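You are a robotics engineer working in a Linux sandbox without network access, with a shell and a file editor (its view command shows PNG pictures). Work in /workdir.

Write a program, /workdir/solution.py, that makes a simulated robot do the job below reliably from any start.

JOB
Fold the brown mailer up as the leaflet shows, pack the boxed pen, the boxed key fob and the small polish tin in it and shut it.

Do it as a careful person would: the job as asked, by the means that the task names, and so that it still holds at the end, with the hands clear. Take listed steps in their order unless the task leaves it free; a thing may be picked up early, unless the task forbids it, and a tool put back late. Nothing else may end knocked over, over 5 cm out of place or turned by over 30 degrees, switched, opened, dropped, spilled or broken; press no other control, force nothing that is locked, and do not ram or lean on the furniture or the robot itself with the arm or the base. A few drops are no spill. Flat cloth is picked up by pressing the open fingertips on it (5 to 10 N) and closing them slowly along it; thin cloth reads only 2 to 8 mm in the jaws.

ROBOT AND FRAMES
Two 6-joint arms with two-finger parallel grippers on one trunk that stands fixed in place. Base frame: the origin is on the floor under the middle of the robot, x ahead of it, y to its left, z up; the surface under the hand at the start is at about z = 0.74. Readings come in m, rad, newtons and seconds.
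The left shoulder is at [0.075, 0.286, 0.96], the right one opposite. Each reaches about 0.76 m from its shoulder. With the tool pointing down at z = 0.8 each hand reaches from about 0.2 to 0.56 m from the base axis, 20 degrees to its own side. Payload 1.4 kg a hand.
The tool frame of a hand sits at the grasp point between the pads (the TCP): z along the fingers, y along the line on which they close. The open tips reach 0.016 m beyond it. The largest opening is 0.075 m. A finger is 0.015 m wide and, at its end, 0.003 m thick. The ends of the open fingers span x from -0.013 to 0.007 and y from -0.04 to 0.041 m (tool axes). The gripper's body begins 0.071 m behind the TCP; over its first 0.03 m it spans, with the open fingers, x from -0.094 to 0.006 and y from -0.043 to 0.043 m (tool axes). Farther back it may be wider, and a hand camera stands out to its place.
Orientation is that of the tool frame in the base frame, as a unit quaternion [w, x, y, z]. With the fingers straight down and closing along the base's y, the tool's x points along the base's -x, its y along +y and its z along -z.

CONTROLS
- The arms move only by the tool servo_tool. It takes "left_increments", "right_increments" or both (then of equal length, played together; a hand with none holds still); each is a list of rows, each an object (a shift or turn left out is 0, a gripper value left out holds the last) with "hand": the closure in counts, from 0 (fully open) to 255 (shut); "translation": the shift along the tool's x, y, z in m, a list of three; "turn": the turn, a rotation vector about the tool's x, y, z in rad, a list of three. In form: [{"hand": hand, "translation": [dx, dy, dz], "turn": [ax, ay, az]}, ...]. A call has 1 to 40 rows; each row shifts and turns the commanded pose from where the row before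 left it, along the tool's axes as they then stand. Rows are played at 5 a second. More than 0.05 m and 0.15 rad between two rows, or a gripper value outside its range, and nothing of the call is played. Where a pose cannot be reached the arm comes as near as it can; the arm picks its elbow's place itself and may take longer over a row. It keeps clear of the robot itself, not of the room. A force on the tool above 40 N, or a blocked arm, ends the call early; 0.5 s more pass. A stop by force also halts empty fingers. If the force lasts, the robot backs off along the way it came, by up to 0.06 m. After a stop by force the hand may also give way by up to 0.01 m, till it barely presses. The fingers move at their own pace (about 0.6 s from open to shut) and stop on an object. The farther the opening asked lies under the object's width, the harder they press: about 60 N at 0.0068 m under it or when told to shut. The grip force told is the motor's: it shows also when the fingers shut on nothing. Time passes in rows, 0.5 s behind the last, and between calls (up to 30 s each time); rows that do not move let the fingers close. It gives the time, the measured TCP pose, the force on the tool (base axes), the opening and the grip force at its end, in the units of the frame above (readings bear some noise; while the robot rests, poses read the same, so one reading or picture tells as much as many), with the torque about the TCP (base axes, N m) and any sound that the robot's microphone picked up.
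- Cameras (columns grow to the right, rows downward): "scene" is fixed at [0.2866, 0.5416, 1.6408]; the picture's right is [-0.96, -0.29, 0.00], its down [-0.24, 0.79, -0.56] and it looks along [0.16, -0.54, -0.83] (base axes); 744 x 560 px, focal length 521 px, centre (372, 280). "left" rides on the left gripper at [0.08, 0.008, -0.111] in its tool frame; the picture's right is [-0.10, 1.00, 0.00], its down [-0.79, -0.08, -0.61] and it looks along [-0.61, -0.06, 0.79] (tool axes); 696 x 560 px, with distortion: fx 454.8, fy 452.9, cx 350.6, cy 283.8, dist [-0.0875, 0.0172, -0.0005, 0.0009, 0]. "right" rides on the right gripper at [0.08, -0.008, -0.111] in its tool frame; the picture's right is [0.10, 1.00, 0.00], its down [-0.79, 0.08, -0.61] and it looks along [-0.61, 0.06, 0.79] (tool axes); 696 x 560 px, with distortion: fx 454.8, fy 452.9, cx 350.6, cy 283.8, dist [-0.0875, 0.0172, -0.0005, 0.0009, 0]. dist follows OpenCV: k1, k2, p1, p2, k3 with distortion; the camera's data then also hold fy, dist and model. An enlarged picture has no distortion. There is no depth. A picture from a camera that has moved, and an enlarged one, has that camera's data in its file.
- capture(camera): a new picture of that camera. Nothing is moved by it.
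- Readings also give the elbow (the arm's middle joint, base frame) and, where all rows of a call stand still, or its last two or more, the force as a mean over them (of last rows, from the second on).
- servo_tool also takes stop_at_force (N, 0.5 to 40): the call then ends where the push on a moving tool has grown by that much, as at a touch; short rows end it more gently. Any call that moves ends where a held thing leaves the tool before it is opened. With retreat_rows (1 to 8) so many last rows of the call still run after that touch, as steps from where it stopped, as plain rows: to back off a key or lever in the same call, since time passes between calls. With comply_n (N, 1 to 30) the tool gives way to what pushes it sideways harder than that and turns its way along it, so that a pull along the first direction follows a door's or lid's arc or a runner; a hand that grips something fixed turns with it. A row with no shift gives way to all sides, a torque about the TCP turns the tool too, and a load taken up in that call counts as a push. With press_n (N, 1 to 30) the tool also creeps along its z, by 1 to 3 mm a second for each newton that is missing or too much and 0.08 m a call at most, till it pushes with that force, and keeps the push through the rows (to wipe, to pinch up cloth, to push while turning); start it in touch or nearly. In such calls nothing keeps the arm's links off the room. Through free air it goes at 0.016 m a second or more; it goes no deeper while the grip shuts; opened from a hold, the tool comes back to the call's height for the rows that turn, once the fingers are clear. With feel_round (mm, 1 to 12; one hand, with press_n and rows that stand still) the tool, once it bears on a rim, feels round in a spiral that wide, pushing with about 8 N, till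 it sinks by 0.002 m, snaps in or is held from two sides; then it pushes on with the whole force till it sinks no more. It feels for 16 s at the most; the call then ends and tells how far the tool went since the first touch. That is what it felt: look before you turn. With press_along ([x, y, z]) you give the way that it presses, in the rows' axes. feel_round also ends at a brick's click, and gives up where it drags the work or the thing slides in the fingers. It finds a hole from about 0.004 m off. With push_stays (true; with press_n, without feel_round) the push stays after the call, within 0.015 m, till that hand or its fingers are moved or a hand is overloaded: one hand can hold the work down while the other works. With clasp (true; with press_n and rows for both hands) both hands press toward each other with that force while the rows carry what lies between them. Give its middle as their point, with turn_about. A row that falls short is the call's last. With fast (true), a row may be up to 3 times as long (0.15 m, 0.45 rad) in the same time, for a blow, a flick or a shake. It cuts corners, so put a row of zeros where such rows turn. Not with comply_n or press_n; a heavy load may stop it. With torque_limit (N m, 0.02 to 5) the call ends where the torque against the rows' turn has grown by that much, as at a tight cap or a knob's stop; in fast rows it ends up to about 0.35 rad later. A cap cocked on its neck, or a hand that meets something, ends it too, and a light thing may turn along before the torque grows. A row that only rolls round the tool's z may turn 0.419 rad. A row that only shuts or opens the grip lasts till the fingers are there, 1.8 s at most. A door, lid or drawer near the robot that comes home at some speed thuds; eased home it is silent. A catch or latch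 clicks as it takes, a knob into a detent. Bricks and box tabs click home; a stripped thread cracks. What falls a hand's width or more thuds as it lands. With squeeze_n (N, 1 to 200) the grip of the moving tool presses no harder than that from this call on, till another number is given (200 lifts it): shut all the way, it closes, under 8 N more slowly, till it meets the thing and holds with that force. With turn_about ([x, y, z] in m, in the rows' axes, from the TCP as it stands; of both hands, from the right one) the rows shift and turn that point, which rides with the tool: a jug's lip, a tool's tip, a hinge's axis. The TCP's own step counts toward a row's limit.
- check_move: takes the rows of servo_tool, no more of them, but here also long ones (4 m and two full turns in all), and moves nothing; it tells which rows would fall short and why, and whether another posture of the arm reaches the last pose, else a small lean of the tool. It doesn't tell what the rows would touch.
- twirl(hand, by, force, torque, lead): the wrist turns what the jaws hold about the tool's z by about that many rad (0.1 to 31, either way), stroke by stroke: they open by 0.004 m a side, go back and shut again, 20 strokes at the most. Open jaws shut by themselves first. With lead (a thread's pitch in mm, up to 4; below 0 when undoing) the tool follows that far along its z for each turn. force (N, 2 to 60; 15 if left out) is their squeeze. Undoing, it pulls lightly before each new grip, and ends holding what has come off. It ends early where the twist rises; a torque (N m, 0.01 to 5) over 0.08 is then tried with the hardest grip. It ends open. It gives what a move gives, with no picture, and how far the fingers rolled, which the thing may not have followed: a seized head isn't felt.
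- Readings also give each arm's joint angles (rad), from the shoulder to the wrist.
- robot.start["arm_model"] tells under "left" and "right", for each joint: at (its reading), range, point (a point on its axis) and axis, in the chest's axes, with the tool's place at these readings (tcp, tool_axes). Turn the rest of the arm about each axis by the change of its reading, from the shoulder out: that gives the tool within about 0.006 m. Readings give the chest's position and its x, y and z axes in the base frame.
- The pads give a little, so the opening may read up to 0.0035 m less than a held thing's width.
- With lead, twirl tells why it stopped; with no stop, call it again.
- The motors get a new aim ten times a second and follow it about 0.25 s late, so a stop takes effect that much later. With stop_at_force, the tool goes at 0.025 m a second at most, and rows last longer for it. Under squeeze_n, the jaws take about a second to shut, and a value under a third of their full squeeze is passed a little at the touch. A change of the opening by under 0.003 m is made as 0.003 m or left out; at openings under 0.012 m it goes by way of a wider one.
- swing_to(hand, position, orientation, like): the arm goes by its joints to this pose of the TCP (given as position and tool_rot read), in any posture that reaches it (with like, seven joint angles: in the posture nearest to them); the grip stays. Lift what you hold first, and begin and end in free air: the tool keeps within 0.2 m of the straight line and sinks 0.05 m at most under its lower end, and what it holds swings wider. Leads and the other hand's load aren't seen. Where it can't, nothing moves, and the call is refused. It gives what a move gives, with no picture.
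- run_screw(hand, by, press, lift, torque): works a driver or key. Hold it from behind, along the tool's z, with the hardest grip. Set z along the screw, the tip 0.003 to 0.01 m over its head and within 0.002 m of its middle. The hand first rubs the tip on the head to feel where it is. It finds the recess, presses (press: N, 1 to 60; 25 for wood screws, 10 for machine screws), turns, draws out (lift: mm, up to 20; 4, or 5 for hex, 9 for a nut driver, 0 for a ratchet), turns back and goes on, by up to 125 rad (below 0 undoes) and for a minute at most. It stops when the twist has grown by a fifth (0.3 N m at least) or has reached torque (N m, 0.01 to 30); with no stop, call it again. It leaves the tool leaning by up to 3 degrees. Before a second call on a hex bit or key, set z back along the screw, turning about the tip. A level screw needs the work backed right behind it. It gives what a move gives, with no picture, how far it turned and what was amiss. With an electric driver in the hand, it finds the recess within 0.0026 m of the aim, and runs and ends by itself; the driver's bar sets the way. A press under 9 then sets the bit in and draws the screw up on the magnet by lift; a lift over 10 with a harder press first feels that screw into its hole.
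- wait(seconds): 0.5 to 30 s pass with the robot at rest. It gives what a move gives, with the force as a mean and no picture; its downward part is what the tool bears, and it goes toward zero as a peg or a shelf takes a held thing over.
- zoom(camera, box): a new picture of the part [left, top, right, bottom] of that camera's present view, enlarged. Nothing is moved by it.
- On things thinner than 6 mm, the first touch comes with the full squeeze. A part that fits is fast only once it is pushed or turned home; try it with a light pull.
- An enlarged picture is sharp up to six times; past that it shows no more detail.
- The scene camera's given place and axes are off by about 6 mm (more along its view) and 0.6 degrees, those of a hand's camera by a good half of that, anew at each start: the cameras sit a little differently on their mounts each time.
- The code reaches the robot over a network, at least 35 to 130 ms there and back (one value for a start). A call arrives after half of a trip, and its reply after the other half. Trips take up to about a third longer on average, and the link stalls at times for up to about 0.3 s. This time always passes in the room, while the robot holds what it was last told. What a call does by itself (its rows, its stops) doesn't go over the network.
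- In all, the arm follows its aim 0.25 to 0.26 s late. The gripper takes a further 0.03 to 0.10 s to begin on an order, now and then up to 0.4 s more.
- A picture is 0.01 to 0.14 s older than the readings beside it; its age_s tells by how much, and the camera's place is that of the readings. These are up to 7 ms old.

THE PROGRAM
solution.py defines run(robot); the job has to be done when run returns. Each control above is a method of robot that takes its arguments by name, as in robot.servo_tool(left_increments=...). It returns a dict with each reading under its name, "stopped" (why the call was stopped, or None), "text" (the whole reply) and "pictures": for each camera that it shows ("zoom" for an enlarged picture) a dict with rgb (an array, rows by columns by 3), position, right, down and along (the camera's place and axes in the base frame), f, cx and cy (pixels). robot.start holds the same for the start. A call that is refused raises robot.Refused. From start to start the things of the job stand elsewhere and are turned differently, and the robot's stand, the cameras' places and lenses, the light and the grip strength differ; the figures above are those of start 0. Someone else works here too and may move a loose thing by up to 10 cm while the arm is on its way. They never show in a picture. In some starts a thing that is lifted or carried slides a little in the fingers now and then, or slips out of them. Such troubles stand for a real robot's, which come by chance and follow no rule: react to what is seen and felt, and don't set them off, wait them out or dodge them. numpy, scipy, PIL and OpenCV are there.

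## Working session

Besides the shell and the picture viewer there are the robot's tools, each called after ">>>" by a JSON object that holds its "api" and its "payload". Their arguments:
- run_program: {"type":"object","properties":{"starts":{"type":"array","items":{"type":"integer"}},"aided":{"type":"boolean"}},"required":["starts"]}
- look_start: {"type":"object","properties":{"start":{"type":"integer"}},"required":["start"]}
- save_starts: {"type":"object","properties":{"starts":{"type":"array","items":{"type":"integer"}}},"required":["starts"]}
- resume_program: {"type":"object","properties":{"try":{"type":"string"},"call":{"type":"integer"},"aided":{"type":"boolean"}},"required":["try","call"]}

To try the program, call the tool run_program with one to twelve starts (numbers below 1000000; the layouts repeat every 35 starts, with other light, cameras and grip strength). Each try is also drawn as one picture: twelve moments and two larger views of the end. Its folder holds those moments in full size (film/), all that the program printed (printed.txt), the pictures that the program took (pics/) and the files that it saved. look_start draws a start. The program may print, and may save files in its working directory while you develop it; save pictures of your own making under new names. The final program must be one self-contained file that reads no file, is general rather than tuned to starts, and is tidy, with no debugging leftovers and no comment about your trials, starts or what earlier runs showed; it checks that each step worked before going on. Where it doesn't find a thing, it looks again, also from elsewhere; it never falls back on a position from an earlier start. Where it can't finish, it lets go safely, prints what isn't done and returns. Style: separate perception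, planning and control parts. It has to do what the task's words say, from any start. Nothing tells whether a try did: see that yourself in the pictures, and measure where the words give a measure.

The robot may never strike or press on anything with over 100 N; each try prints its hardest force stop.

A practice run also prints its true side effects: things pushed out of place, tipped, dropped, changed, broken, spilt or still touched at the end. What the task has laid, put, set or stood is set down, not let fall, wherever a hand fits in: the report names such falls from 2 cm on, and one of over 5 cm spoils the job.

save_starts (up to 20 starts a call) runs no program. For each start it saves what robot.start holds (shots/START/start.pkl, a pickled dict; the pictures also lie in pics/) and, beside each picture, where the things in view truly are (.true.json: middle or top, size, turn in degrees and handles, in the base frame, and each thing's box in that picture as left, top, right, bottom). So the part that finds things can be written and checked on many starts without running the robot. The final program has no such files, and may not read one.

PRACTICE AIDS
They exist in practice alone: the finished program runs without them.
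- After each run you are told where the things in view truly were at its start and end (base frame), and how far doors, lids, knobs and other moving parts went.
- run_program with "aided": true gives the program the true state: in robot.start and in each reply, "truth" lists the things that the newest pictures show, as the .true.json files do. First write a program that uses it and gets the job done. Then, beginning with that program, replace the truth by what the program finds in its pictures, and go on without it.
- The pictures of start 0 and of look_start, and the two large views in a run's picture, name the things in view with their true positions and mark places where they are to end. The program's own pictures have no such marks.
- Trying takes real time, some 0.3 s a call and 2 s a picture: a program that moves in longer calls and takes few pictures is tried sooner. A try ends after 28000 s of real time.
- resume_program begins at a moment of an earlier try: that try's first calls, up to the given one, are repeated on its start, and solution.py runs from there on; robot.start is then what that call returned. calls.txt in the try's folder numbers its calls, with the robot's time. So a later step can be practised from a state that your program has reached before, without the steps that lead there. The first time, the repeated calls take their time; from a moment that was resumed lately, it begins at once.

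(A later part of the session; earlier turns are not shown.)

```bash
cd /workdir; sed -n 431,850p src/moves.py
```

```text
        aimed = aimed_for(self.world.chains[self.hand], self.astride(0), self.thrust * LOCKING[-1], HEEL)
        return super().stations() + [Station(self.astride(), OPEN, done, self.touch, 0.11),
                                     Station(aimed, 0, done.emptied(), ['table'], 0.5),
                                     Station(shift(Z * 0.075) @ self.astride(), 0.05, done)]


class Wing(Sweep):
    """One of the open fingers turns a lid wing in until the jaws can squeeze it flat on the lid."""
    varied = ('turn', 'side', 'spot', 'liking')
    width, follow, reach = OPEN, np.zeros(3), 0.06

    def __init__(self, hand, world):
        name = f'{hand} lid wing'
        super().__init__(hand, world, name, name, 128)
        self.touch = [name]
        pitch, skew, self.side = grid(np.arange(0, 56, 5), (-8, 0, 8), (1, -1))
        inward = axes(-Y * SIGN[hand], np.outer(self.side, -X * SIGN[hand]))
        self.turn = world.frames()['lid'][:3, :3] @ rot(X, skew * DEG) @ rot(Z, -pitch * SIGN[hand] * DEG) @ inward
        self.side = np.sign(self.turn[:, :, 1] @ world.frames()['lid'][:3, 2])
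        self.spot = np.tile([0.192, 0.139 * SIGN[hand], 0], (len(pitch), 1))
        self.liking = -0.004 * pitch - 0.02 * np.abs(skew)

    def loaded(self, angle):
        sway = 13 * self.bent(angle) * np.cos(angle * DEG) * np.interp(angle, (self.end, 160), (1, 0))
        return self.world.but(folds={self.name: angle, 'lid': self.world.folds['lid'] + sway})

    def relaxed(self, angle, share=1):
        world = self.loaded(angle + share * (95 - angle))
        return world.but(folds={'lid': world.folds['lid'] * (1 - share) + self.world.folds['lid'] * share})

    def at(self, world, off=0.0, width=OPEN):
        frame = world.frames()[self.carrier]
        corner = tip_against(self.turn, apply(frame, self.spot) - frame[:3, 2] * off, frame[:3, 2], 0.0015)
        return corner @ shift(-Y * np.asarray(self.side)[..., None] * (width / 2 + 0.0015))

    def clear(self, world):
        return self.at(world, 0.016) @ shift(-Z * 0.035)

    def squeezing(self):
        """Poses and openings with which the jaws close on wing and lid."""
        widths = np.linspace(OPEN, 0.012, 8)
        angles = np.linspace(self.end, 172, 8)
        return [self.at(self.loaded(angle), 0, width) for angle, width in zip(angles, widths)], widths

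    def stations(self):
        flat = Station(self.squeezing()[0][-1], 0.012, self.loaded(172), [self.name, 'lid'], 0.09)
        return super().stations() + [flat]


class Flap(Sweep):
    """The fingers take the tuck flap by its faces and bend it while the lid leans back."""
    varied = ('grasp', 'spot', 'liking')
    width, reach = 0.04, 0.05

    def __init__(self, hand, world, end=120, recline=-60):
        super().__init__(hand, world, 'tuck flap', 'tuck flap', end)
        self.touch, self.recline = ['tuck flap'], recline - world.folds['lid']
        skew, facing, y = grid(np.arange(-45, 46, 15), (1, -1), (-0.04, 0, 0.04))
        self.grasp = rot(Z, skew * DEG) @ axes(-X, facing[:, None] * Y)
        self.spot = np.c_[np.full(len(y), 0.28), y, np.full(len(y), CARD / 2)]
        self.liking = -0.002 * np.abs(skew) - 2 * np.abs(y)

    @property
    def turn(self):
        return self.at(self.world)[..., :3, :3]

    def loaded(self, angle):
        share = (angle - self.start) / (self.end - self.start)
        return self.world.but(folds={self.name: angle, 'lid': self.world.folds['lid'] + share * self.recline})

    def relaxed(self, angle, share=1):
        world = super().relaxed(angle, share)
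        bend = world.folds['lid'] - self.world.folds['lid']
        return world.but(folds={'lid': world.folds['lid'] - share * 0.55 * bend})

    def at(self, world, off=0.0):
        return world.frames()[self.carrier] @ pose(self.grasp, self.spot) @ shift(-Z * (TIP + off))

    def clear(self, world):
        return self.at(world, 0.055)

    def push(self, angle):
        return -3 * self.bent(angle) * self.loaded(angle).frames()['lid'][:3, 2]


PITCHES = np.arange(-52.5, 53, 7.5)


def grasp_on_item(pitch):
    """Pose of the tool in the frame of the item that it holds across."""
    turn = rot(X, pitch * DEG) @ axes(-Z, Y)
    return pose(turn, np.multiply.outer(0.003 + 0.005 * np.abs(turn[..., 2, 0]), Z)) @ shift(-Z * TIP)


class Take(Move):
    """The fingers close across an item. One that is hard to reach is taken askew and turns as they close."""
    varied = ('pitch', 'tools', 'liking')

    def __init__(self, hand, world, name):
        self.hand, self.world, self.name, across = hand, world, name, ITEMS[name][0]
        self.width = min(across + 0.034, OPEN)
        yaws, skews = (np.arange(0, 360, 15), [0]) if name == 'tin' else ((0, 180), (-30, -15, 0, 15, 30))
        self.pitch, yaw, skew, tilt = grid(PITCHES, yaws, skews, (-14, -7, 0, 7, 14))
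        raised = np.outer(np.abs(np.sin(tilt * DEG)) * (across / 2 + 0.006), Z)
        turn = rot(Z, (yaw + skew) * DEG) @ rot(Y, tilt * DEG)
        self.tools = world.things[name].frame @ pose(turn, raised) @ grasp_on_item(self.pitch)
        self.liking = -0.002 * np.abs(self.pitch) - 0.015 * np.abs(skew) - 0.03 * np.abs(tilt)

    def above(self, height=0.05):
        return shift(Z * height) @ self.tools @ shift(-Z * height / 3)

    def stations(self):
        world = self.world.without(self.name)
        return [Station(self.tools, self.width, world, ['board', 'table', 'floor'], 0.03),
                Station(self.above(), self.width, self.world)]


def free_spots(world, name):
    """Where an item may be set down, as x, y, turn and liking: the pen at the back, the others side by side."""
    xs, ys, yaws = {'fob': (np.arange(-0.016, 0.031, 0.002), (-0.044, -0.036, -0.028, 0.028, 0.036, 0.044), (0, 180)),
                    'pen': (np.arange(0.024, 0.035, 0.002), (-0.006, 0, 0.006), (0, 180)),
                    'tin': (np.arange(-0.02, 0.029, 0.004), np.arange(-0.05, 0.051, 0.01), np.arange(0, 360, 30))}[name]
    x, y, yaw = grid(xs, ys, yaws)
    outlines = apply(world.place, outline_of_item(name) + np.c_[x, y, 0 * x + 0.01][:, None])
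    room = np.min([world.things[other].distance(outlines).min(1) for other in world.packed() if other != name]
                  + [np.full(len(x), 0.01)], 0)
    liking = 25 * room + {'pen': 60 * x - 10 * np.abs(y), 'fob': 10 * np.abs(y), 'tin': 0}[name]
    return np.c_[x, y, yaw, liking][room > 0.002]


class Put(Move):
    """The hand sets the item that it holds down in the mailer."""
    varied = ('pitch', 'put', 'liking')

    def __init__(self, hand, world, name, pitches, likings=0):
        self.hand, self.world, self.name, across = hand, world.without(name), name, ITEMS[name][0]
        spots, self.width = free_spots(world, name), across + 0.006
        tilts = (-20, -10, 0, 10, 20) if name == 'tin' else np.arange(-30, 31, 5)
        which, tilt, raised, where = grid(range(len(pitches)), tilts, (0.005, 0.013), range(len(spots)))
        x, y, yaw, liking = spots[where].T
        raised = np.maximum(raised, np.abs(np.sin(tilt * DEG)) * (across / 2 + 0.003) + 0.002)
        self.put = world.place @ pose(rot(Z, yaw * DEG) @ rot(Y, tilt * DEG), np.c_[x, y, CARD + raised])
        self.pitch = np.asarray(pitches)[which]
        self.liking = liking + np.broadcast_to(likings, len(pitches))[which] - 0.003 * np.abs(tilt) - 15 * raised

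    def at(self, height=0.0):
        """The way in leans towards the front, clear of the lid."""
        return shift(height * (Z - 0.25 * self.world.place[:3, 0])) @ self.put @ grasp_on_item(self.pitch)

    def cargo(self):
        return apply(inv(grasp_on_item(self.pitch)), outline_of_item(self.name, 16))

    def stations(self):
        return [Station(self.at(height), self.width, self.world, ['floor', 'table']) for height in (0, 0.03, 0.095)]


class Shut(Move):
    """The open fingers come down astride the fold between lid and tuck flap, and lead the flap into the box.

    The rear fingertip bears so near the lid's crease that it outweighs the flap's push, and the box stays put."""
    varied = ('lean', 'facing', 'first', 'upright', 'spot', 'liking')
    reach, rear, flap, tucked = 0.048, 0.0726, 115, 63

    def __init__(self, hand, world):
        self.hand, self.world = hand, world
        self.lean, self.facing, self.first, self.upright, y = grid(
            np.arange(-52.5, 53, 7.5), (1, -1), (0, 10, 20), (-10, -5, 0), (-0.02, 0, 0.02))
        self.spot = np.outer(y, Y)
        self.liking = -0.003 * np.abs(self.lean) - 0.002 * self.first - 0.03 * self.upright - 3 * np.abs(y)

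    def state(self, lid, flap):
        return self.world.but(folds={'lid': lid, 'tuck flap': flap})

    def states(self):
        """Lid angle, flap angle, and how far the rear finger stands off the lid, all along the move."""
        lid, flap = self.world.folds['lid'], self.world.folds['tuck flap']
        over = max(lid + 4, 21)
        return np.array([(lid, flap, 1), (lid + 0.3 * (over - lid), flap + 9, 1), (over, flap + 17, 1),
                         (over + 4, flap + 27, 0), (max(over + 6, 33), 100, 0), (max(over + 8, 41), self.flap, 0),
                         (54, self.flap, 0), (self.tucked, self.flap - 2, 0)])

    def holding(self, front, pitch, width):
        """Pose of the hand with its front fingertip at that point."""
        turn = rot(Y, -pitch * DEG)
        tips = pose(turn @ rot(X, self.lean * DEG) @ axes(-Z, np.multiply.outer(self.facing, Y)), front + self.spot)
        return self.world.place @ shift(turn[..., 0] * np.asarray(width)[..., None] / 2) @ tips @ shift(-Z * TIP)

    def at(self, lid, flap, apart):
        """Tool pose and opening with a fingertip on each side of the fold."""
        frames = panel_frames(self.state(lid, flap).folds)
        front = apply(frames['tuck flap'], PANELS['tuck flap'].hinge * X + X * self.reach)
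        early = np.interp(lid + flap, (40, 90), (1, 0))
        pitch = np.maximum(early * self.first + (1 - early) * self.upright, lid - 51)
        closing, normal = turned(rot(Y, -pitch * DEG), X), frames['lid'][:3, 2]
        chord = (apply(frames['lid'], X * 0.2) - front) @ normal / (closing @ normal)
        width = np.minimum(chord + apart * (OPEN - chord), OPEN)
        return self.holding(front, pitch, width), width

    def pressing(self, lid, rear, pitch=3):
        """Pose of the open hand whose rear fingertip bears on the lid so far behind the fold."""
        tip = apply(panel_frames(self.state(lid, 90).folds)['lid'], (PANELS['tuck flap'].hinge - rear) * X)
        return self.holding(tip - rot(Y, -pitch * DEG) @ X * OPEN, pitch, OPEN)

    def clear(self):
        behind = -self.world.frames()['tuck flap'][:3, 2] * 0.02
        return shift(behind + Z * 0.02) @ self.at(*self.states()[0])[0]

    def away(self):
        return shift(Z * 0.07) @ self.pressing(90, 0.04) @ shift(-Z * 0.04)

    def stations(self):
        touch = ['lid', 'tuck flap', 'front wall']
        leading = [(*self.at(*state), self.state(*state[:2])) for state in self.states()]
        return ([Station(tools, np.mean(width), world, touch, 0.06) for tools, width, world in leading]
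                + [Station(self.pressing(lid, rear), OPEN, self.state(lid, 92), touch, 0.06)
                   for lid, rear in ((80, self.rear), (90, 0.04))]
                + [Station(self.clear(), OPEN, self.world), Station(self.away(), OPEN, self.state(90, 90))])


def ranked(move, others=None):
    """The possible candidates, best first, with their merits."""
    merits = rate(move.hand, move.stations(), others)
    for spread in move.refinements:
        move = move.pick(np.argsort(-merits - move.liking)[:30]).scattered(spread)
        merits = rate(move.hand, move.stations(), others)
    order = np.argsort(-merits - move.liking)
    order = order[merits[order] > GOOD_ENOUGH]
    return move.pick(order), merits[order]


def best(move, others=None):
    """The best candidate of the move, after its score."""
    move, merits = ranked(move, others)
    return (merits[0] + move.liking[0], move.pick(0)) if len(merits) else NO_PLAN


def best_pair(move, holder, tries=14):
    """The best candidates of a move and of the other hand's hold that keep clear of each other, after their score."""
    move, merits = ranked(move)
    if not len(merits):
        return NO_PLAN
    holder, hold_merits = ranked(holder)
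    plan = NO_PLAN
    if len(hold_merits):
        some = np.unique(np.geomspace(1, len(hold_merits), 500).astype(int) - 1)
        holder, hold_merits = holder.pick(some), hold_merits[some]
        held = np.array([station.spheres(holder.hand, ...) for station in holder.stations()[:2]])
        for k in np.unique(np.geomspace(1, len(merits), tries).astype(int) - 1):
            one = move.pick(k)
            if merits[k] + one.liking + holder.liking.max() <= plan[0]:
                break
            both = np.minimum(np.minimum(hold_merits, merits[k]), merit(apart(held, one.swept()).min(0)))
            scores = np.where(both > GOOD_ENOUGH, both + holder.liking + one.liking - holder.strain(one), -np.inf)
            if scores.max() > plan[0]:
                plan = scores.max(), one, holder.pick(scores.argmax())
    return plan


class Gaze(Move):
    """The hand's camera looks from free air at a point, which shows so many rad above the picture's middle."""
    varied = ('tools', 'liking')

    def __init__(self, hand, world, point, mount, distances, steepest, above):
        turns = orientations(steepest, 15)
        which, distance = grid(range(len(turns)), distances)
        cameras = pose(turns[which] @ rot(X, -above), point - turns[which][:, :, 2] * distance[:, None])
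        self.hand, self.world, self.tools, self.liking = hand, world, cameras @ inv(mount), np.zeros(len(which))

    def stations(self):
        return [Station(tools, OPEN, self.world) for tools in (self.tools, self.tools @ shift(Z * 0.03))]


# ======================================================================================================================
# Planning: the next moves towards each goal. A plan is its score followed by its moves.
# ======================================================================================================================

FLOOR_SPOTS = [(x, y) for x in (-0.03, -0.01, 0.01, 0.03) for y in (-0.08, -0.03, 0.03, 0.08)]


def top(plans):
    return max(plans, key=lambda plan: plan[0])


def side_spots(hand):
    return [(x, y * SIGN[hand]) for x in (-0.04, -0.02, 0, 0.02, 0.04) for y in (0.125, 0.145, 0.165)]


def pressed(move, spots=()):
    """Plan for the move while the other hand presses on the floor or on one of the further spots."""
    return best_pair(move, Press(OTHER[move.hand], move.worlds(), FLOOR_SPOTS + list(spots)))


def clamped(move):
    return best_pair(move, Clamp(OTHER[move.hand], move.worlds()))


def edge_height(world, carrier, spot):
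    return apply(panel_frames(world.folds)[carrier], np.r_[spot, 0])[2]


def plan_back_wall(world, peak):
    spots = [(0.2372, 0.112), (0.2345, 0.1195)]
    hook = partial(Hook, 'left', world, 'back wall', 'left lid wing', spots=spots, outward=(0.94, 0.34))
    if edge_height(world, 'left lid wing', spots[0]) < GAP_TO_HOOK:
        return pressed(hook(30))
    return pressed(hook(90)) if world.folds['back wall'] < 22 else pressed(hook(peak, width=0.032), side_spots('right'))


def plan_rocking(world):
    """One hand rocks the blank, the other props the front wall, and the first then presses the floor down."""
    plans = [NO_PLAN]
    for hand in HANDS:
        score, *rock = best(Rock(hand, world))
        if rock:
            prop = Prop(OTHER[hand], *rock)
            prop = prop.pick(rate(prop.hand, prop.stations()[:1], rock[0].swept()) > GOOD_ENOUGH)
            other, *pair = best_pair(prop, Press(hand, prop.worlds(), [(x, y) for x, y in FLOOR_SPOTS if abs(x) < 0.02]))
            plans.append((min(score + 0.5, other), *rock, *pair))
    return top(plans)


def plan_front_wall(world, peak):
    spots = [(-0.1315, y) for y in (-0.075, -0.04, 0.04, 0.075)]
    hook = partial(Hook, world=world, name='front wall', carrier='front wall', spots=spots, outward=(-1, 0))
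    if world.folds['front wall'] < 22:
        return top(pressed(hook(hand, end=90)) for hand in HANDS)
    return top(pressed(hook(hand, end=peak, width=0.032), side_spots(OTHER[hand])) for hand in HANDS)


def plan_ear(name, world, peak):
    side = name.split()[0]
    return pressed(Ear(side, world, name, peak), side_spots(OTHER[side]))


def plan_tug(wall, world):
    """One hand draws a wall upright; where the lid leans over the side walls' way, the other bends it back meanwhile."""
    plans = [best(Tug(hand, world, wall)) for hand in HANDS]
    if wall == 'back wall' and world.folds['lid'] > 2:
        for k, (score, *tug) in enumerate(plans):
            if tug:
                drawn = tug[0].loaded(tug[0].end)
                other, *recline = best(Recline(OTHER[tug[0].hand], drawn, -14), tug[0].swept())
                plans[k] = (min(score, other) if recline else score - 0.5, *tug, *recline)
    return top(plans)


def plan_side_wall(side, world):
    carrier, spots = f'{side} inner wall', [(x, 0.249 * SIGN[side]) for x in (0, -0.03, 0.03)]
    hook = partial(Hook, side, world, f'{side} outer wall', carrier, spots=spots, outward=(0, SIGN[side]))
    if edge_height(world, carrier, spots[0]) < GAP_TO_HOOK:
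        return pressed(hook(30))
    plan = pressed(hook(105))
    return plan if plan[0] > 0.3 else top([plan, pressed(hook(76))])


def is_locked(side, world):
    return sum(world.folds[name] for name in carried(f'{side} outer wall')) > 255


def plan_roll(side, world):
    return (clamped if is_locked(OTHER[side], world) else pressed)(Roll(side, world))


def plan_wing(side, world):
    return clamped(Wing(side, world))


def plan_flap(world):
    return top(clamped(Flap(hand, world)) for hand in HANDS)


def plan_packing(name, world):
    for hand in HANDS[::-1]:
        take, merits = ranked(Take(hand, world, name))
        pitches, first = np.unique(take.pitch, return_index=True)
        score, *put = best(Put(hand, world, name, pitches, (merits + take.liking)[first] - 1)) if len(first) else NO_PLAN
        if put:
            return score, take.pick(first[list(pitches).index(put[0].pitch)]), put[0]
    return NO_PLAN


def plan_shutting(world):
    return top(best(Shut(hand, world)) for hand in HANDS)


def plan_drag(world, goal):
    """Holds with which the mailer slides to the goal: a clamp on a finished wall, or else a press of each hand."""
    worlds = [world.moved(place) for place in places_between(world.place, goal, 3)]
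    if any(is_locked(side, world) for side in HANDS):
        return top(best(Clamp(side, worlds)) for side in HANDS if is_locked(side, world))
    scores, presses = [], []
    for hand in HANDS[::-1]:
        flat = edge_height(world, f'{hand} inner wall', (0, 0.249 * SIGN[hand])) < 0.004
        spots = [(x, y * SIGN[hand]) for x in (-0.02, 0, 0.03) for y in ((0.07, 0.14, 0.21) if flat else (0.04, 0.08))]
        press = Press(hand, worlds, spots, [-abs(abs(y) - 0.14) - abs(x) for x, y in spots])
        score, *press = best(press, presses[0].swept() if presses else None)
        if not press:
            return NO_PLAN
        scores, presses = scores + [score], presses + press
    return min(scores), *presses


def plan_lookout(hand, world, points, mount, joints, eyes, others):
    """A pose near the present joints from which the hand sees the points, out of the way of the other cameras."""
    middle = (points.min(0) + points.max(0)) / 2
    gaze, merits = ranked(Gaze(hand, world, middle, mount, (0.35, 0.43), 60, 0.26), others)
    if not len(merits):
        raise Trouble(f'the {hand} hand finds no place to look from')
    cameras, spheres = gaze.tools @ mount, gaze.stations()[0].spheres(hand, ...)
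    local = (points - cameras[:, None, :3, 3]) @ cameras[:, :3, :3]
    own = slice(2 * len(FINGER) + 12)
    seen = ~hidden(local, 0, apply(inv(mount), hand_spheres(np.eye(4), OPEN)[own]), RADII[own] + 0.004)
    seen &= np.all(np.abs(local[..., :2]) < local[..., 2:] * [0.72, 0.58], -1)
    covered = sum(hidden(points, eye, spheres[:, RADII > 0.008], RADII[RADII > 0.008] + 0.02).mean(1) for eye in eyes)
    alike = np.max(unit(cameras[:, :3, 3] - middle) @ unit(np.array(eyes) - middle).T, 1)
    far = np.linalg.norm((world.chains[hand].solve(gaze.tools)[0] - joints) * [1, 1, 1, 0.5, 0.5, 0.3], axis=1)
    return gaze.tools[np.argmax(merits + 2 * seen.mean(1) - 4 * covered - 5 * np.maximum(alike - 0.8, 0) - 0.2 * far)]
```

```bash
cd /workdir; cat src/ctl.py
```

```text
from moves import *
from see import *
# ======================================================================================================================
# Control of the arms
# ======================================================================================================================

LINK_MASSES = ((1, 0.9, 0.08, 1.09), (2, 0.8, 0.2, 1.27), (3, 0.47, 0.38, 1.3), (4, 0.4, 0.42, 1.284),
               (5, 0.7, 0.48, 1.28))
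PLAY = np.array([0.15, 0.11, 0.05, 0.04, 0.13, 0.14]) * DEG
DROOP = np.array([0, 0.003, 0.003, 0, 0, 0])


class Arm:
    """Turns true tool poses into commands for soft joints with friction, and readings into true tool poses."""
    contact = Z * TIP

    def __init__(self, hand, chain, reply):
        self.hand, self.chain, self.nominal = hand, chain, Chain(hand)
        self.mount, self.load, self.opening = camera_mount(hand), np.zeros(3), OPEN
        self.lead, self.slack = np.zeros(6), np.zeros(6)
        self.motors = np.delete(reply[f'{hand}_joint angles'], 2)
        self.read(reply)
        self.command, self.goal = self.reading, self.tool

    def read(self, reply):
        w, x, y, z = reply[f'{self.hand}_tool_rot']
        self.reading = pose(Rotation.from_quat([x, y, z, w]).as_matrix(), reply[f'{self.hand}_position'])
        self.width = reply[f'{self.hand}_width']
        motors = np.delete(reply[f'{self.hand}_joint angles'], 2)
        tool, weights = self.nominal.tool(motors), np.repeat([4, 0.8], 3)
        error = np.r_[self.reading[:3, 3] - tool[:3, 3], rotvec(self.reading[:3, :3] @ tool[:3, :3].T)]
        jacobian = self.nominal.jacobian(motors) * weights[:, None]
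        motors = motors + np.linalg.solve(jacobian.T @ jacobian + np.eye(6), jacobian.T @ (error * weights))
        moved = motors - self.motors
        self.slack = np.clip(self.slack + np.where(np.abs(moved) > 0.0015, moved / PLAY, 0), -1, 1)
        self.motors = motors

    def relax(self):
        """Take the present pose for the goal, with no load."""
        self.load, self.lead = np.zeros(3), np.zeros(6)
        self.goal = self.tool

    def weight(self, joints):
        """Torque of the arm's own weight on each joint."""
        links, (points, directions) = self.nominal.links(joints), self.nominal.joint_lines(joints)
        torque = np.zeros(6)
        for k, mass, x, z in LINK_MASSES:
            levers = apply(links[k], [x, 0.3 * self.chain.sign, z]) - points[:k + 1]
            torque[:k + 1] -= 9.81 * mass * np.cross(directions[:k + 1], levers)[:, 2]
        return torque

    def friction(self, joints):
        """How far each joint's aim has to lead it before it moves."""
        return np.array([7, 2.3 * abs(self.weight(joints)[1]), 19, 14, 15, 15]) * 1e-3

    def effort(self, force, joints=None):
        return self.chain.effort(self.motors if joints is None else joints, force, self.contact)

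    @property
    def joints(self):
        return self.motors + FLEX * (self.weight(self.motors) - self.effort(self.load)) - PLAY * self.slack

    @property
    def tool(self):
        return self.chain.tool(self.joints)

    def error(self):
        """How far the fingertips are from their goal."""
        return apply(self.tool, Z * TIP) - apply(self.goal, Z * TIP)

    def spheres(self):
        return arm_spheres(self.chain, self.chain.solve(self.goal)[0], self.opening)

    def aims(self, path, forces):
        """Aims for the motors that take the tool along the path while it pushes with the forces."""
        aims, previous = [], self.chain.solve(self.goal)[0]
        for joints, force in zip(self.chain.solve(np.array(path))[0], forces):
            self.lead, previous = np.clip(self.lead + (joints - previous) / 0.002, -1, 1), joints
            aims.append(joints + self.lead * (self.friction(joints) + PLAY) - FLEX * self.weight(joints) - DROOP
                        + self.effort(force, joints) * (1 / GAINS + FLEX))
        self.goal, self.load = path[-1], np.array(forces[-1], float)
        return aims

    def felt(self):
        """The force with which the fingertips push, from how far the moving joints trail their aims."""
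        friction = self.friction(self.motors)
        trailing = self.nominal.solve(self.command)[0] + DROOP - self.motors - self.slack * friction
        yielding = self.effort(np.eye(3)) / GAINS[:, None]
        return np.linalg.lstsq(yielding / friction[:, None], trailing / friction, rcond=None)[0]

    def give(self, direction):
        """How far the fingertips yield along the direction for each newton."""
        return self.effort(direction) ** 2 @ (1 / GAINS + FLEX)

    def nudge(self):
        """An aim that takes each joint the rest of its way to the goal."""
        aim, friction = self.nominal.solve(self.command)[0], self.friction(self.motors)
        error = self.chain.solve(self.goal)[0] - self.joints
        way, off = np.sign(error), np.abs(error) > np.repeat([0.0015, 0.004], 3)
        still = self.motors + self.effort(self.load) / GAINS
        self.lead = np.where(off, way, self.lead)
        return np.where(off, still + way * np.maximum((aim - still) * way, 0.85 * friction) + 0.8 * error, aim)


class Body:
    """Both arms and the cameras."""

    def __init__(self, robot, world):
        self.robot, self.world = robot, world
        self.arms = {hand: Arm(hand, world.chains[hand], robot.start) for hand in HANDS}
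        self.clicks = 0

    def call(self, name, **arguments):
        try:
            return getattr(self.robot, name)(**arguments)
        except self.robot.Refused as refusal:
            raise Trouble(f'{name} was refused: {refusal}') from refusal

    def drive(self, name, **arguments):
        reply = self.call(name, **arguments)
        for arm in self.arms.values():
            arm.read(reply)
        self.clicks += str(reply.get('heard', '')).count('click')
        return reply

    def send(self, aims, widths=(), again=True, **options):
        """Play lists of motor aims and of openings, all equally long, by hand."""
        widths, steps = dict(widths), {hand: [] for hand in aims}
        previous = {hand: self.arms[hand].nominal.solve(self.arms[hand].command)[0] for hand in aims}
        for k in range(len(next(iter(aims.values())))):
            aim = {hand: np.clip(aims[hand][k], LOWEST + 0.005, HIGHEST - 0.005) for hand in aims}
            for parts in range(1, 40):
                tools = {hand: self.arms[hand].nominal.tool(np.linspace(previous[hand], aim[hand], parts + 1))
                         for hand in aims}
                if all(np.all(np.less(gap(*pair), (0.048, 0.145))) for way in tools.values() for pair in zip(way, way[1:])):
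                    break
            for hand in aims:
                steps[hand] += [(tool, widths[hand][k] if hand in widths else None) for tool in tools[hand][1:]]
            previous = aim
        for first in range(0, len(next(iter(steps.values()))), 40):
            rows = {f'{hand}_increments': [self.row(self.arms[hand], *step) for step in steps[hand][first:first + 40]]
                    for hand in aims}
            reply = self.drive('servo_tool', **rows, **options)
            short = [f'{key}: {value}' for key, value in reply.items() if 'out of reach' in key]
            if reply['stopped'] or short:
                wanted = {hand: [self.arms[hand].nominal.solve(self.arms[hand].command)[0]] for hand in aims}
                near = all(gap(self.arms[hand].command, self.arms[hand].reading)[0] < 0.05 for hand in aims)
                affected = HANDS if reply['stopped'] else aims
                for hand in affected:
                    self.regain(hand)
                if again and near and not reply['stopped']:
                    self.send(wanted, again=False)
                    continue
                for hand in affected:
                    self.arms[hand].relax()
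                raise Trouble(reply['stopped'] or short[0])

    @staticmethod
    def row(arm, tool, width):
        step, arm.command = untwist(inv(arm.command) @ tool), tool
        row = {'translation': step[:3].tolist(), 'turn': step[3:].tolist()}
        if width is not None:
            row['hand'], arm.opening = int(round(255 * (1 - width / OPEN))), width
        return row

    def regain(self, hand):
        """After a call that ended early or fell short, make the commanded pose a known one again."""
        arm = self.arms[hand]
        arm.command = arm.reading
        x, y, z, w = Rotation.from_matrix(arm.command[:3, :3]).as_quat()
        with suppress(Trouble):
            self.drive('swing_to', hand=hand, position=arm.command[:3, 3].tolist(), orientation=[w, x, y, z])

    def follow(self, hand, path, force=(0, 0, 0), width=None, **options):
        """Move through the poses, one a row; force and width are one value or one for each pose."""
        aims = self.arms[hand].aims(path, np.broadcast_to(force, (len(path), 3)))
        self.send({hand: aims}, {} if width is None else {hand: np.broadcast_to(width, len(path))}, **options)

    def go(self, hand, *tools, step=0.01, **options):
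        self.follow(hand, line(self.arms[hand].goal, tools, step), **options)

    def bear(self, hand, force):
        """Change the tool's push gradually."""
        arm = self.arms[hand]
        self.follow(hand, [arm.goal] * 3, np.linspace(arm.load, force, 4)[1:])

    def grip(self, hand, width, **options):
        arm = self.arms[hand]
        self.follow(hand, [arm.goal] * 4, arm.load, width, **options)

    def pinch(self, hand, squeeze, rows=6):
        """Shut the fingers with that force."""
        arm = self.arms[hand]
        self.follow(hand, [arm.goal] * rows, arm.load, 0, squeeze_n=squeeze)
        arm.opening = arm.width

    def settle(self, hand, tolerance=0.0015, tries=3):
        arm = self.arms[hand]
        for _ in range(tries):
            if np.linalg.norm(arm.error()) > tolerance:
                self.send({hand: [arm.nudge()]})

    def travel(self, hand, tool, width=None, cargo=()):
        """Go to a pose through free air."""
        arm, others = self.arms[hand], self.arms[OTHER[hand]].spheres()
        start, goal = arm.chain.solve(np.array([arm.goal, tool]))[0]
        legs = route(self.world, hand, start, goal, max(width or 0, arm.opening), others, cargo)
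        joints = np.concatenate([np.r_[leg[:-2:2], leg[-2:]] for leg in legs])
        self.follow(hand, list(arm.chain.tool(joints)), width=width)
        if gap(arm.tool, tool)[0] > 0.04:
            self.regain(hand)
            arm.relax()
            raise Trouble(f'the {hand} hand did not arrive')

    def look(self, camera):
        return View(self.call('capture', camera=camera)['pictures'][camera])

    def zoom(self, camera, box):
        return View(self.call('zoom', camera=camera, box=[int(edge) for edge in box])['pictures']['zoom'])
```

```bash
cd /workdir; cat src/job.py
```

```text
from ctl import *
from vis import find_blank, fit_flat, find_tips, fit_mount
# ======================================================================================================================
# Control: finding out where things are
# ======================================================================================================================

PARKED = {'left': pose(rot(Z, 0.9) @ rot(Y, -0.3) @ axes(-Z, -X), [0.29, 0.58, 0.97]),
          'right': pose(rot(Z, -0.2) @ rot(Y, -0.3) @ axes(-Z, -X), [0.36, -0.4, 0.97])}


def fit_chain(chain, mount, sightings):
    """Joint offsets and base pose that best explain where the camera was seen to be."""
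    spread = np.repeat([0.015, 0.05, 0.012, 0.008], 3)
    joints, cameras, weights = map(np.array, zip(*sightings))

    def misfit(values):
        chain.offset = values[:6] * spread[:6]
        chain.base = shift(chain.points[0]) @ twist(values[6:] * spread[6:]) @ shift(-chain.points[0])
        errors = inv(cameras) @ chain.tool(joints) @ mount
        errors = np.c_[errors[:, :3, 3], rotvec(errors[:, :3, :3])]
        return np.r_[values, (weights @ errors[..., None]).ravel()]

    return misfit(least_squares(misfit, np.zeros(12), loss='soft_l1', f_scale=2, max_nfev=30).x)[12:].reshape(-1, 6)


class Watcher:
    """Takes pictures from good places and keeps the world up to date with them."""

    def __init__(self, robot):
        self.world = World()
        self.body = Body(robot, self.world)
        self.arms = self.body.arms

    def park(self, hand):
        self.body.travel(hand, PARKED[hand])

    def calibrate(self, hand):
        arm, place = self.arms[hand], self.world.place
        options = [ranked(Gaze(hand, self.world, apply(place, [x, y * SIGN[hand], 0]), arm.mount, (0.24, 0.3), 45, 0.12),
                          self.arms[OTHER[hand]].spheres())
                   for x, y in ((0, 0.1), (0.12, 0.06), (0, -0.05))]
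        tools = np.concatenate([gaze.tools[merits > 0.8] for gaze, merits in options])
        joints = arm.chain.solve(tools)[0] * [1.5, 1.5, 1.5, 1, 1, 0.6]
        chosen = [np.linalg.norm(joints - joints.mean(0), axis=1).argmin()]
        while len(chosen) < 7:
            chosen.append(np.linalg.norm(joints[:, None] - joints[chosen], axis=2).min(1).argmax())
        views, postures = [], []
        for k in sorted(chosen, key=lambda k: joints[k, 5]):
            self.body.travel(hand, tools[k], OPEN)
            views.append(self.body.look(hand))
            postures.append(arm.joints)
            self.record('calibrate', hand)
        tips = find_tips(views, hand)
        arm.mount = arm.mount if tips is None else fit_mount(views[0], tips, hand)
        for coarse in (True, False):
            sightings, info = [], []
            for view, joints in zip(views, postures):
                camera, weight, _, count, share = fit_flat(view, inv(place) @ arm.chain.tool(joints) @ arm.mount, coarse,
                                                           (14, 9, 6, 4, 3, 3) if coarse else (8, 5, 3, 3))
                info.append((count, round(float(share), 2)))
                if count > 50 and share > 0.6:
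                    spread = np.linalg.inv(weight + np.eye(6)) + np.diag(np.repeat([0.0007, 0.002], 3) ** 2)
                    sightings.append((joints, place @ camera, np.linalg.cholesky(np.linalg.inv(spread)).T))
            errors = fit_chain(arm.chain, arm.mount, sightings)
        print(hand, tips is not None, info[7:], np.linalg.norm(errors, axis=1), arm.chain.offset / DEG)
        arm.goal = arm.tool
        self.park(hand)

    def go_to_lookouts(self, targets):
        """Take both hands to where their cameras see the points given for each."""
        eyes, others, tools = [self.scene_eye], None, {}
        for hand in HANDS:
            arm = self.arms[hand]
            tools[hand] = plan_lookout(hand, self.world, targets[hand], arm.mount, arm.joints, eyes, others)
            eyes.append((tools[hand] @ arm.mount)[:3, 3])
            others = arm_spheres(arm.chain, arm.chain.solve(tools[hand])[0], OPEN)
        left = self.arms['left']
        free = apart(arm_spheres(left.chain, left.chain.solve(tools['left'])[0], OPEN), self.arms['right'].spheres()) > 0.06
        for hand in HANDS if free else HANDS[::-1]:
            with suppress(Trouble):
                self.body.travel(hand, tools[hand], OPEN)


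# ======================================================================================================================
# Control: the moves
# ======================================================================================================================

class Worker(Watcher):
    """Carries out planned moves."""
    cargo = None

    def approach(self, move, tool, width=None):
        """Go to the start of a move, after parking the other arm if it is in the way."""
        other = OTHER[move.hand]
        if apart(move.swept(), self.arms[other].spheres()).min() < 0.015:
            self.park(other)
        self.body.travel(move.hand, tool, move.width if width is None else width)

    def hold(self, holder, force=HOLDING):
        place = holder.worlds[0].place
        self.approach(holder, holder.clear(place))
        self.confirm(holder.hand)
        (self.clamp if isinstance(holder, Clamp) else self.press)(holder, place, force)

    def press(self, press, place, force, raised=0.0):
        """Press the mailer on the table, where it may be raised so far."""
        body, hand = self.body, press.hand
        body.go(hand, press.at(place, raised + 0.006))
        body.settle(hand, 0.003, 1)
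        body.go(hand, press.at(place, -0.001), step=0.003)
        body.bear(hand, -Z * force)

    def clamp(self, clamp, place, force):
        body, hand = self.body, clamp.hand
        body.settle(hand, 0.003, 1)
        body.go(hand, clamp.at(place, 0.02), clamp.at(place))
        body.settle(hand, 0.002, 1)
        body.pinch(hand, 25)
        self.note('clamped %.4f' % self.arms[hand].width, clamp)
        body.bear(hand, -Z * force / 2)

    def let_go(self, holder):
        body, hand, place = self.body, holder.hand, self.world.place
        body.bear(hand, np.zeros(3))
        if isinstance(holder, Clamp):
            body.grip(hand, holder.width, squeeze_n=200)
        body.go(hand, holder.at(place, 0.02 if isinstance(holder, Clamp) else 0.009), holder.clear(place))

    def drag(self, goal, *holders):
        """Slide the mailer over the table."""
        start, paths, pulls = self.world.place, {}, {}
        count = int(max(gap(start @ shift(Y * y), goal @ shift(Y * y))[0] for y in (-0.2, 0.2)) / 0.008) + 4
        for holder in holders:
            self.hold(holder, 5)
            arm, path = self.arms[holder.hand], [holder.at(place, -0.001) for place in places_between(start, goal, count)]
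            paths[arm], pulls[arm] = path, arm.load - 0.4 * arm.load[2] * unit(path[-1][:3, 3] - path[0][:3, 3])
        for _ in range(5):
            self.body.send({arm.hand: arm.aims(path, [pulls[arm]] * len(path)) for arm, path in paths.items()})
            lags = {arm: -arm.error() * (X + Y) for arm in paths}
            for holder in holders:
                self.note('dragged', holder)
            if np.linalg.norm(list(lags.values()), axis=1).max() < 0.003:
                break
            for arm, lag in lags.items():
                paths[arm] = [arm.goal] * 2
                pulls[arm] = pulls[arm] + unit(lag) * min(0.9 * np.linalg.norm(lag) / arm.give(unit(lag)), 2)
        self.world.things, self.world.place = self.world.moved(goal).things, goal
        for holder in holders:
            self.let_go(holder)

    def engage(self, move):
        """Bring the finger from its clear pose to the panel."""
        body, hand = self.body, move.hand
        near, there = move.at(move.world, 0.015), move.at(move.world)
        if move.on_table:
            body.go(hand, shift(Z * 0.005) @ near)
            body.settle(hand)
            body.go(hand, shift(-Z * 0.002) @ near, step=0.003)
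            body.bear(hand, -2 * Z)
            body.go(hand, shift(-Z * 0.002) @ there, step=0.003, force=-2 * Z)
            body.bear(hand, move.push(move.start) - Z)
        else:
            body.go(hand, near)
            body.settle(hand, 0.002, 2)
            body.go(hand, there, step=0.004)
            body.bear(hand, move.push(move.start))
        self.note('in', move)

    def sweep(self, move):
        """Follow the panel's arc in stages; returns the angle at which the finger stopped."""
        arm, angles = self.arms[move.hand], [move.start]
        while (left := abs(move.end - angles[-1])) > 1e-6:
            angles.append(angles[-1] + move.way * min(0.008 / np.linalg.norm(move.lever(angles[-1])) / DEG, 6, left))
        for stage in np.array_split(angles[1:], len(angles) // (16 if move.on_table else 6) + 1):
            self.body.follow(move.hand, [move.at(move.loaded(angle)) for angle in stage], [move.push(angle) for angle in stage])
            error = apply(arm.tool, Z * TIP) - apply(arm.goal, Z * TIP)
            self.note('stage %.0f' % stage[-1], move)
            if isinstance(move, Hook) and error @ move.inward(stage[-1]) > 0.012 or np.linalg.norm(error) > 0.028:
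                return stage[-1]
            ahead = move.ahead(stage[-1])
            missing = -(error @ ahead) / arm.give(ahead)
            move.stiffer = np.clip(move.stiffer + 0.7 * missing / move.resistance(stage[-1]), 0.5, 2.2)
        if move.end > 100:
            self.body.settle(move.hand, 0.003, 2)
            self.note('settled', move)
        return move.end

    def withdraw(self, move, peak):
        """Let the panel spring back, and take the finger away."""
        shares, rest = np.linspace(0, 1, 9)[1:], move.relaxed(peak)
        self.body.follow(move.hand, [move.at(move.relaxed(peak, share)) for share in shares],
                         [move.push(peak) * (1 - share) ** 2 for share in shares])
        self.body.go(move.hand, move.at(rest, 0.016), move.clear(rest))
        self.world.folds = rest.folds
        self.note('off', move)

    def start(self, move, holder):
        self.hold(holder)
        self.body.travel(move.hand, move.clear(move.world), move.width)

    def fold(self, move, holder):
        self.start(move, holder)
        self.engage(move)
        self.withdraw(move, self.sweep(move))
        self.let_go(holder)

    def prop(self, rock, prop, holder):
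        """Give the front wall a first bend, so that a finger can get behind it."""
        body, world, level = self.body, self.world, self.world.place
        self.approach(rock, rock.clear(rock.world))
        self.confirm(rock.hand)
        self.engage(rock)
        self.sweep(rock)
        world.place = prop.lifted.place
        body.travel(prop.hand, prop.clear(prop.world), prop.width)
        body.go(prop.hand, prop.at(prop.world, 0.015), prop.at(prop.world))
        body.settle(prop.hand)
        self.note('under', prop)
        self.withdraw(rock, rock.end)
        world.place = rocked(rock.world, 10).place
        body.travel(holder.hand, shift(Z * 0.015) @ holder.clear(level), holder.width)
        self.press(holder, level, HOLDING, 0.015)
        world.place = level
        body.bear(prop.hand, prop.push(prop.start))
        self.withdraw(prop, self.sweep(prop))
        self.let_go(holder)

    def take_by_faces(self, move, squeeze):
        body, hand = self.body, move.hand
        body.settle(hand, 0.003, 1)
        body.go(hand, move.at(move.world))
        body.pinch(hand, squeeze)
        self.note('grasp %.4f' % self.arms[hand].width, move)

    def tug(self, move, recline=None):
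        body, hand, angles = self.body, move.hand, np.linspace(move.start, move.end, 8)
        self.approach(move, move.clear(move.world))
        self.confirm(hand)
        self.take_by_faces(move, 20)
        body.bear(hand, -6 * Z)
        body.follow(hand, [move.at(move.loaded(angle)) for angle in angles], [move.push(angle) for angle in angles])
        self.world.folds = move.loaded(move.end).folds
        self.note('drawn', move)
        if recline:
            body.travel(recline.hand, recline.clear(recline.world), recline.width)
            self.engage(recline)
            self.withdraw(recline, self.sweep(recline))
        body.bear(hand, np.zeros(3))
        body.grip(hand, move.width, squeeze_n=200)
        body.go(hand, move.clear(move.loaded(move.end)))
        self.world.folds[move.name] = (move.start + move.end) / 2 - 3

    def roll(self, move, holder):
        """Roll an inner wall over the ears and pinch the double wall."""
        body, hand, arm = self.body, move.hand, self.arms[move.hand]
        self.start(move, holder)
        self.engage(move)
        if self.sweep(move) != move.end:
            raise Trouble(f'the {hand} inner wall is stuck')
        body.go(hand, move.astride(0.004), step=0.005)
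        body.grip(hand, 0.032)
        body.settle(hand, 0.002)
        self.world.folds = move.loaded(270).folds
        for _ in range(12):
            body.pinch(hand, 60, 12)
            self.note('pinch %.4f' % arm.width, move)
            if arm.width < 0.01:
                break
        else:
            raise Trouble(f'the {hand} inner wall does not go down')
        self.lock(move)
        body.grip(hand, 0.05, squeeze_n=200)
        body.go(hand, shift(Z * 0.075) @ move.astride())
        self.let_go(holder)

    def lock(self, move):
        """Press the pinched double wall down until its tabs click into the floor."""
        body, hand, arm = self.body, move.hand, self.arms[move.hand]
        clicks, arm.contact, outward = body.clicks, HEEL, 3 * SIGN[hand] * self.world.place[:3, 1]
        body.bear(hand, outward)
        body.grip(hand, 0.013)
        body.go(hand, move.astride(-0.002), step=0.003, force=outward)
        for force in LOCKING:
            if body.clicks == clicks or force < LOCKING[-1]:
                body.bear(hand, outward + move.thrust * force)
                self.note('press %d %.4f' % (force, arm.width), move)
        body.bear(hand, np.zeros(3))
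        arm.contact = Z * TIP

    def fold_wing(self, move, holder):
        body, hand = self.body, move.hand
        self.start(move, holder)
        self.engage(move)
        reached = self.sweep(move)
        if reached == move.end:
            path, widths = move.squeezing()
            body.follow(hand, path, width=widths)
            body.pinch(hand, 20)
            self.note('squeezed %.4f' % self.arms[hand].width, move)
            body.follow(hand, path[::-1], width=widths[::-1], squeeze_n=200)
        self.withdraw(move, reached)
        self.let_go(holder)

    def fold_flap(self, move, holder):
        body, hand, rest = self.body, move.hand, move.relaxed(move.end)
        self.start(move, holder)
        self.take_by_faces(move, 25)
        angles = np.linspace(move.start, move.end, 24)
        body.follow(hand, [move.at(move.loaded(angle)) for angle in angles], [move.push(angle) for angle in angles])
        self.note('bent', move)
        body.follow(hand, [move.at(move.relaxed(move.end, share)) for share in np.linspace(0, 1, 9)[1:]])
        body.grip(hand, move.width, squeeze_n=200)
        body.go(hand, move.clear(rest))
        self.world.folds = rest.folds
        self.let_go(holder)

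    def take(self, move):
        body, hand = self.body, move.hand
        self.approach(move, move.above())
        body.settle(hand, 0.002, 2)
        self.confirm(hand, move.name)
        body.go(hand, move.above(0.012))
        body.settle(hand, 0.002, 2)
        body.go(hand, move.tools, step=0.004)
        body.settle(hand, 0.002, 1)
        body.pinch(hand, 10, 9)
        self.note('grasp %.4f' % self.arms[hand].width, move)
        if abs(self.arms[hand].width - ITEMS[move.name][0]) > 0.007:
            raise Trouble(f'the fingers missed the {move.name}')
        self.cargo = move
        del self.world.things[move.name]
        body.go(hand, move.above(), shift(Z * 0.03) @ move.above())

    def put(self, move):
        body, hand = self.body, move.hand
        if apart(move.swept(), self.arms[OTHER[hand]].spheres()).min() < 0.015:
            self.park(OTHER[hand])
        body.travel(hand, move.at(0.095), cargo=move.cargo())
        self.confirm(hand)
        for height in (0.06, 0.02, 0):
            body.go(hand, move.at(height), step=0.006)
            body.settle(hand, 0.002, 2)
            self.note('down %.4f' % self.arms[hand].width, move)
        body.grip(hand, move.width, squeeze_n=200)
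        self.cargo, put = None, inv(self.world.place) @ move.put
        self.world.things[move.name] = Slab.item(move.name, self.world.place @ pose(rot(Z, heading(put)), [*put[:2, 3], CARD]))
        body.go(hand, move.at(0.03), move.at(0.095))

    def pack(self, take, put):
        self.take(take)
        self.put(put)

    def lead(self, move, first, last):
        """Take lid and flap from one state to the next."""
        states = np.linspace(first, last, 7)[1:]
        tools, widths = zip(*(move.at(*state) for state in states))
        forces = np.outer(np.interp(states[:, 1], (60, 115), (0, 1)), 1.5 * self.world.place[:3, 0] - 3 * Z) - Z
        self.body.follow(move.hand, list(tools), forces, widths)
        self.body.settle(move.hand, 0.003, 2 if last[1] > 90 else 1)
        self.world.folds = move.state(*last[:2]).folds
        self.note('stage %.4f %s' % (self.arms[move.hand].width, last[:2]), move)

    def shut(self, move):
        body, hand, states = self.body, move.hand, move.states()
        self.approach(move, move.clear(), OPEN)
        self.confirm(hand)
        body.settle(hand, 0.003, 1)
        body.go(hand, move.at(*states[0])[0])
        for first, last in zip(states, states[1:]):
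            self.lead(move, first, last)
        for angle in (73, 87):
            body.go(hand, move.pressing(angle, move.rear), step=0.002, force=-7 * Z, width=OPEN)
            self.note('down', move)
        body.bear(hand, np.zeros(3))
        body.go(hand, shift(Z * 0.025) @ move.pressing(78, move.rear), shift(Z * 0.025) @ move.pressing(78, 0.04))
        body.go(hand, move.pressing(90, 0.04), step=0.004)
        for force in (6, 12):
            body.bear(hand, -force * Z)
            self.note('press', move)
        body.bear(hand, np.zeros(3))
        body.go(hand, shift(Z * 0.03) @ move.pressing(90, 0.04), move.away())
        self.world.folds = move.state(90, 90).folds

    def break_off(self):
        """After trouble, take the loads off, put back what is carried, and draw both hands out."""
        self.world.place = on_table(*self.world.place[:2, 3], heading(self.world.place))
        for hand, arm in sorted(self.arms.items(), key=lambda each: -each[1].load[2]):
            with suppress(Trouble):
                self.body.bear(hand, np.zeros(3))
                arm.contact = Z * TIP
                arm.relax()
                if self.cargo and self.cargo.hand == hand:
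                    self.body.travel(hand, self.cargo.above())
                    self.body.go(hand, self.cargo.tools, step=0.005)
                if self.world.clearance(arm.spheres()) < 0.015 or self.cargo:
                    width = min(arm.width + 0.025, OPEN) if arm.width > 0.0015 else 0
                    self.body.grip(hand, width, squeeze_n=200)
                    self.body.go(hand, shift(Z * 0.06) @ arm.goal @ shift(-Z * 0.03))
        self.cargo = None


# ======================================================================================================================
# The job
# ======================================================================================================================

class Step:
    """A goal with its test, its planner, its action, and the x, y and yaw of the mailer at which the arms reach best."""

    def __init__(self, goal, done, plan, act, favourite, tries=4, needed=True, good=0.3):
        self.goal, self.done, self.plan, self.act = goal, done, plan, act
        self.favourite, self.tries, self.needed, self.good = favourite, tries, needed, good


def folded(least, *names):
    return lambda world: sum(world.folds[name] for name in names) >= least


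class Job(Worker):
    def steps(self):
        """The steps of the leaflet, with the packing before the last."""
        middle, back, front = (0.41, 0.17, 8), 'back wall', 'front wall'
        yield Step('lift the back wall', folded(25, back), partial(plan_back_wall, peak=90), self.fold, (0.37, 0.18, 25), 7)
        yield Step('lift the front wall', folded(7.5, front), plan_rocking, self.prop, middle, good=0.95)
        yield Step('fold up the back wall', folded(69, back), partial(plan_back_wall, peak=154), self.fold, middle)
        yield Step('fold up the front wall', folded(72, front), partial(plan_front_wall, peak=154), self.fold, middle, 6)
        for side in HANDS[::-1]:
            for ear in (f'{side} back ear', f'{side} front ear'):
                yield Step(f'fold in the {ear}', folded(74, ear), partial(plan_ear, ear, peak=154), self.fold, middle)
        for wall, least in ((back, 80), (front, 83)):
            yield Step(f'set the {wall} upright', folded(least, wall), partial(plan_tug, wall), self.tug, middle, 1, False)
        for side in HANDS[::-1]:
            yield Step(f'fold up the {side} wall', folded(42, *carried(f'{side} outer wall')), partial(plan_side_wall, side),
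                       self.fold, (0.42, 0.17, 0), 7)
        for side in HANDS[::-1]:
            yield Step(f'roll the {side} inner wall over', partial(is_locked, side), partial(plan_roll, side), self.roll,
                       (0.435, 0.17, 3), good=0.5)
        for side, yaw in zip(HANDS[::-1], (0, 18)):
            yield Step(f'fold the {side} lid wing', folded(82, f'{side} lid wing'), partial(plan_wing, side), self.fold_wing,
                       (0.405, 0.17, yaw))
        yield Step('fold the tuck flap', folded(45, 'tuck flap'), plan_flap, self.fold_flap, (0.4, 0.17, 15))
        for name in ITEMS:
            yield Step(f'pack the {name}', lambda world, name=name: name in world.packed(), partial(plan_packing, name),
                       self.pack, (0.37, 0.14, 5), good=0.15)
        yield Step('shut the lid', folded(86, 'lid'), plan_shutting, self.shut, (0.38, 0.16, 10), good=0.5)

    def better_place(self, step, score):
        """A place at which the step goes better than with that score, and the holds for sliding the mailer there."""
        found = None
        for count, place in enumerate(islice(places_near(self.world, step.favourite), 40)):
            if found and (score >= step.good or count > 10):
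                break
            there = step.plan(self.world.moved(place))[0]
            self.note('  place %s %.2f' % (np.r_[place[:2, 3] * 100, heading(place) / DEG], there))
            if there > score + 0.1 and (holders := plan_drag(self.world, place)[1:]):
                score, found = there, (place, *holders)
        return found

    def achieve(self, step):
        """Work towards a goal until the pictures show that it is met."""
        tries, drags, mishaps = 0, 0, []
        while not step.done(self.world):
            if tries == step.tries or len(mishaps) > 5:
                if step.needed:
                    raise Trouble(f'could not {step.goal}' + ''.join(f'; {mishap}' for mishap in mishaps[-1:]))
                return
            score, *moves = step.plan(self.world.but())
            self.tell(step.goal, score, *moves)
            wanting = score < step.good and drags < 1 or not moves and drags < 4
            drag = self.better_place(step, score) if wanting and step.needed else None
            try:
                if drag:
                    drags += 1
                    self.tell('drag', 0, *drag[1:])
                    self.drag(*drag)
                elif moves:
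                    tries += 1
                    step.act(*moves)
                else:
                    tries += 1
                    raise Trouble('the arms find no way')
            except Trouble as mishap:
                self.note('TROUBLE %s' % mishap)
                mishaps.append(mishap)
                self.break_off()
            self.observe()
```

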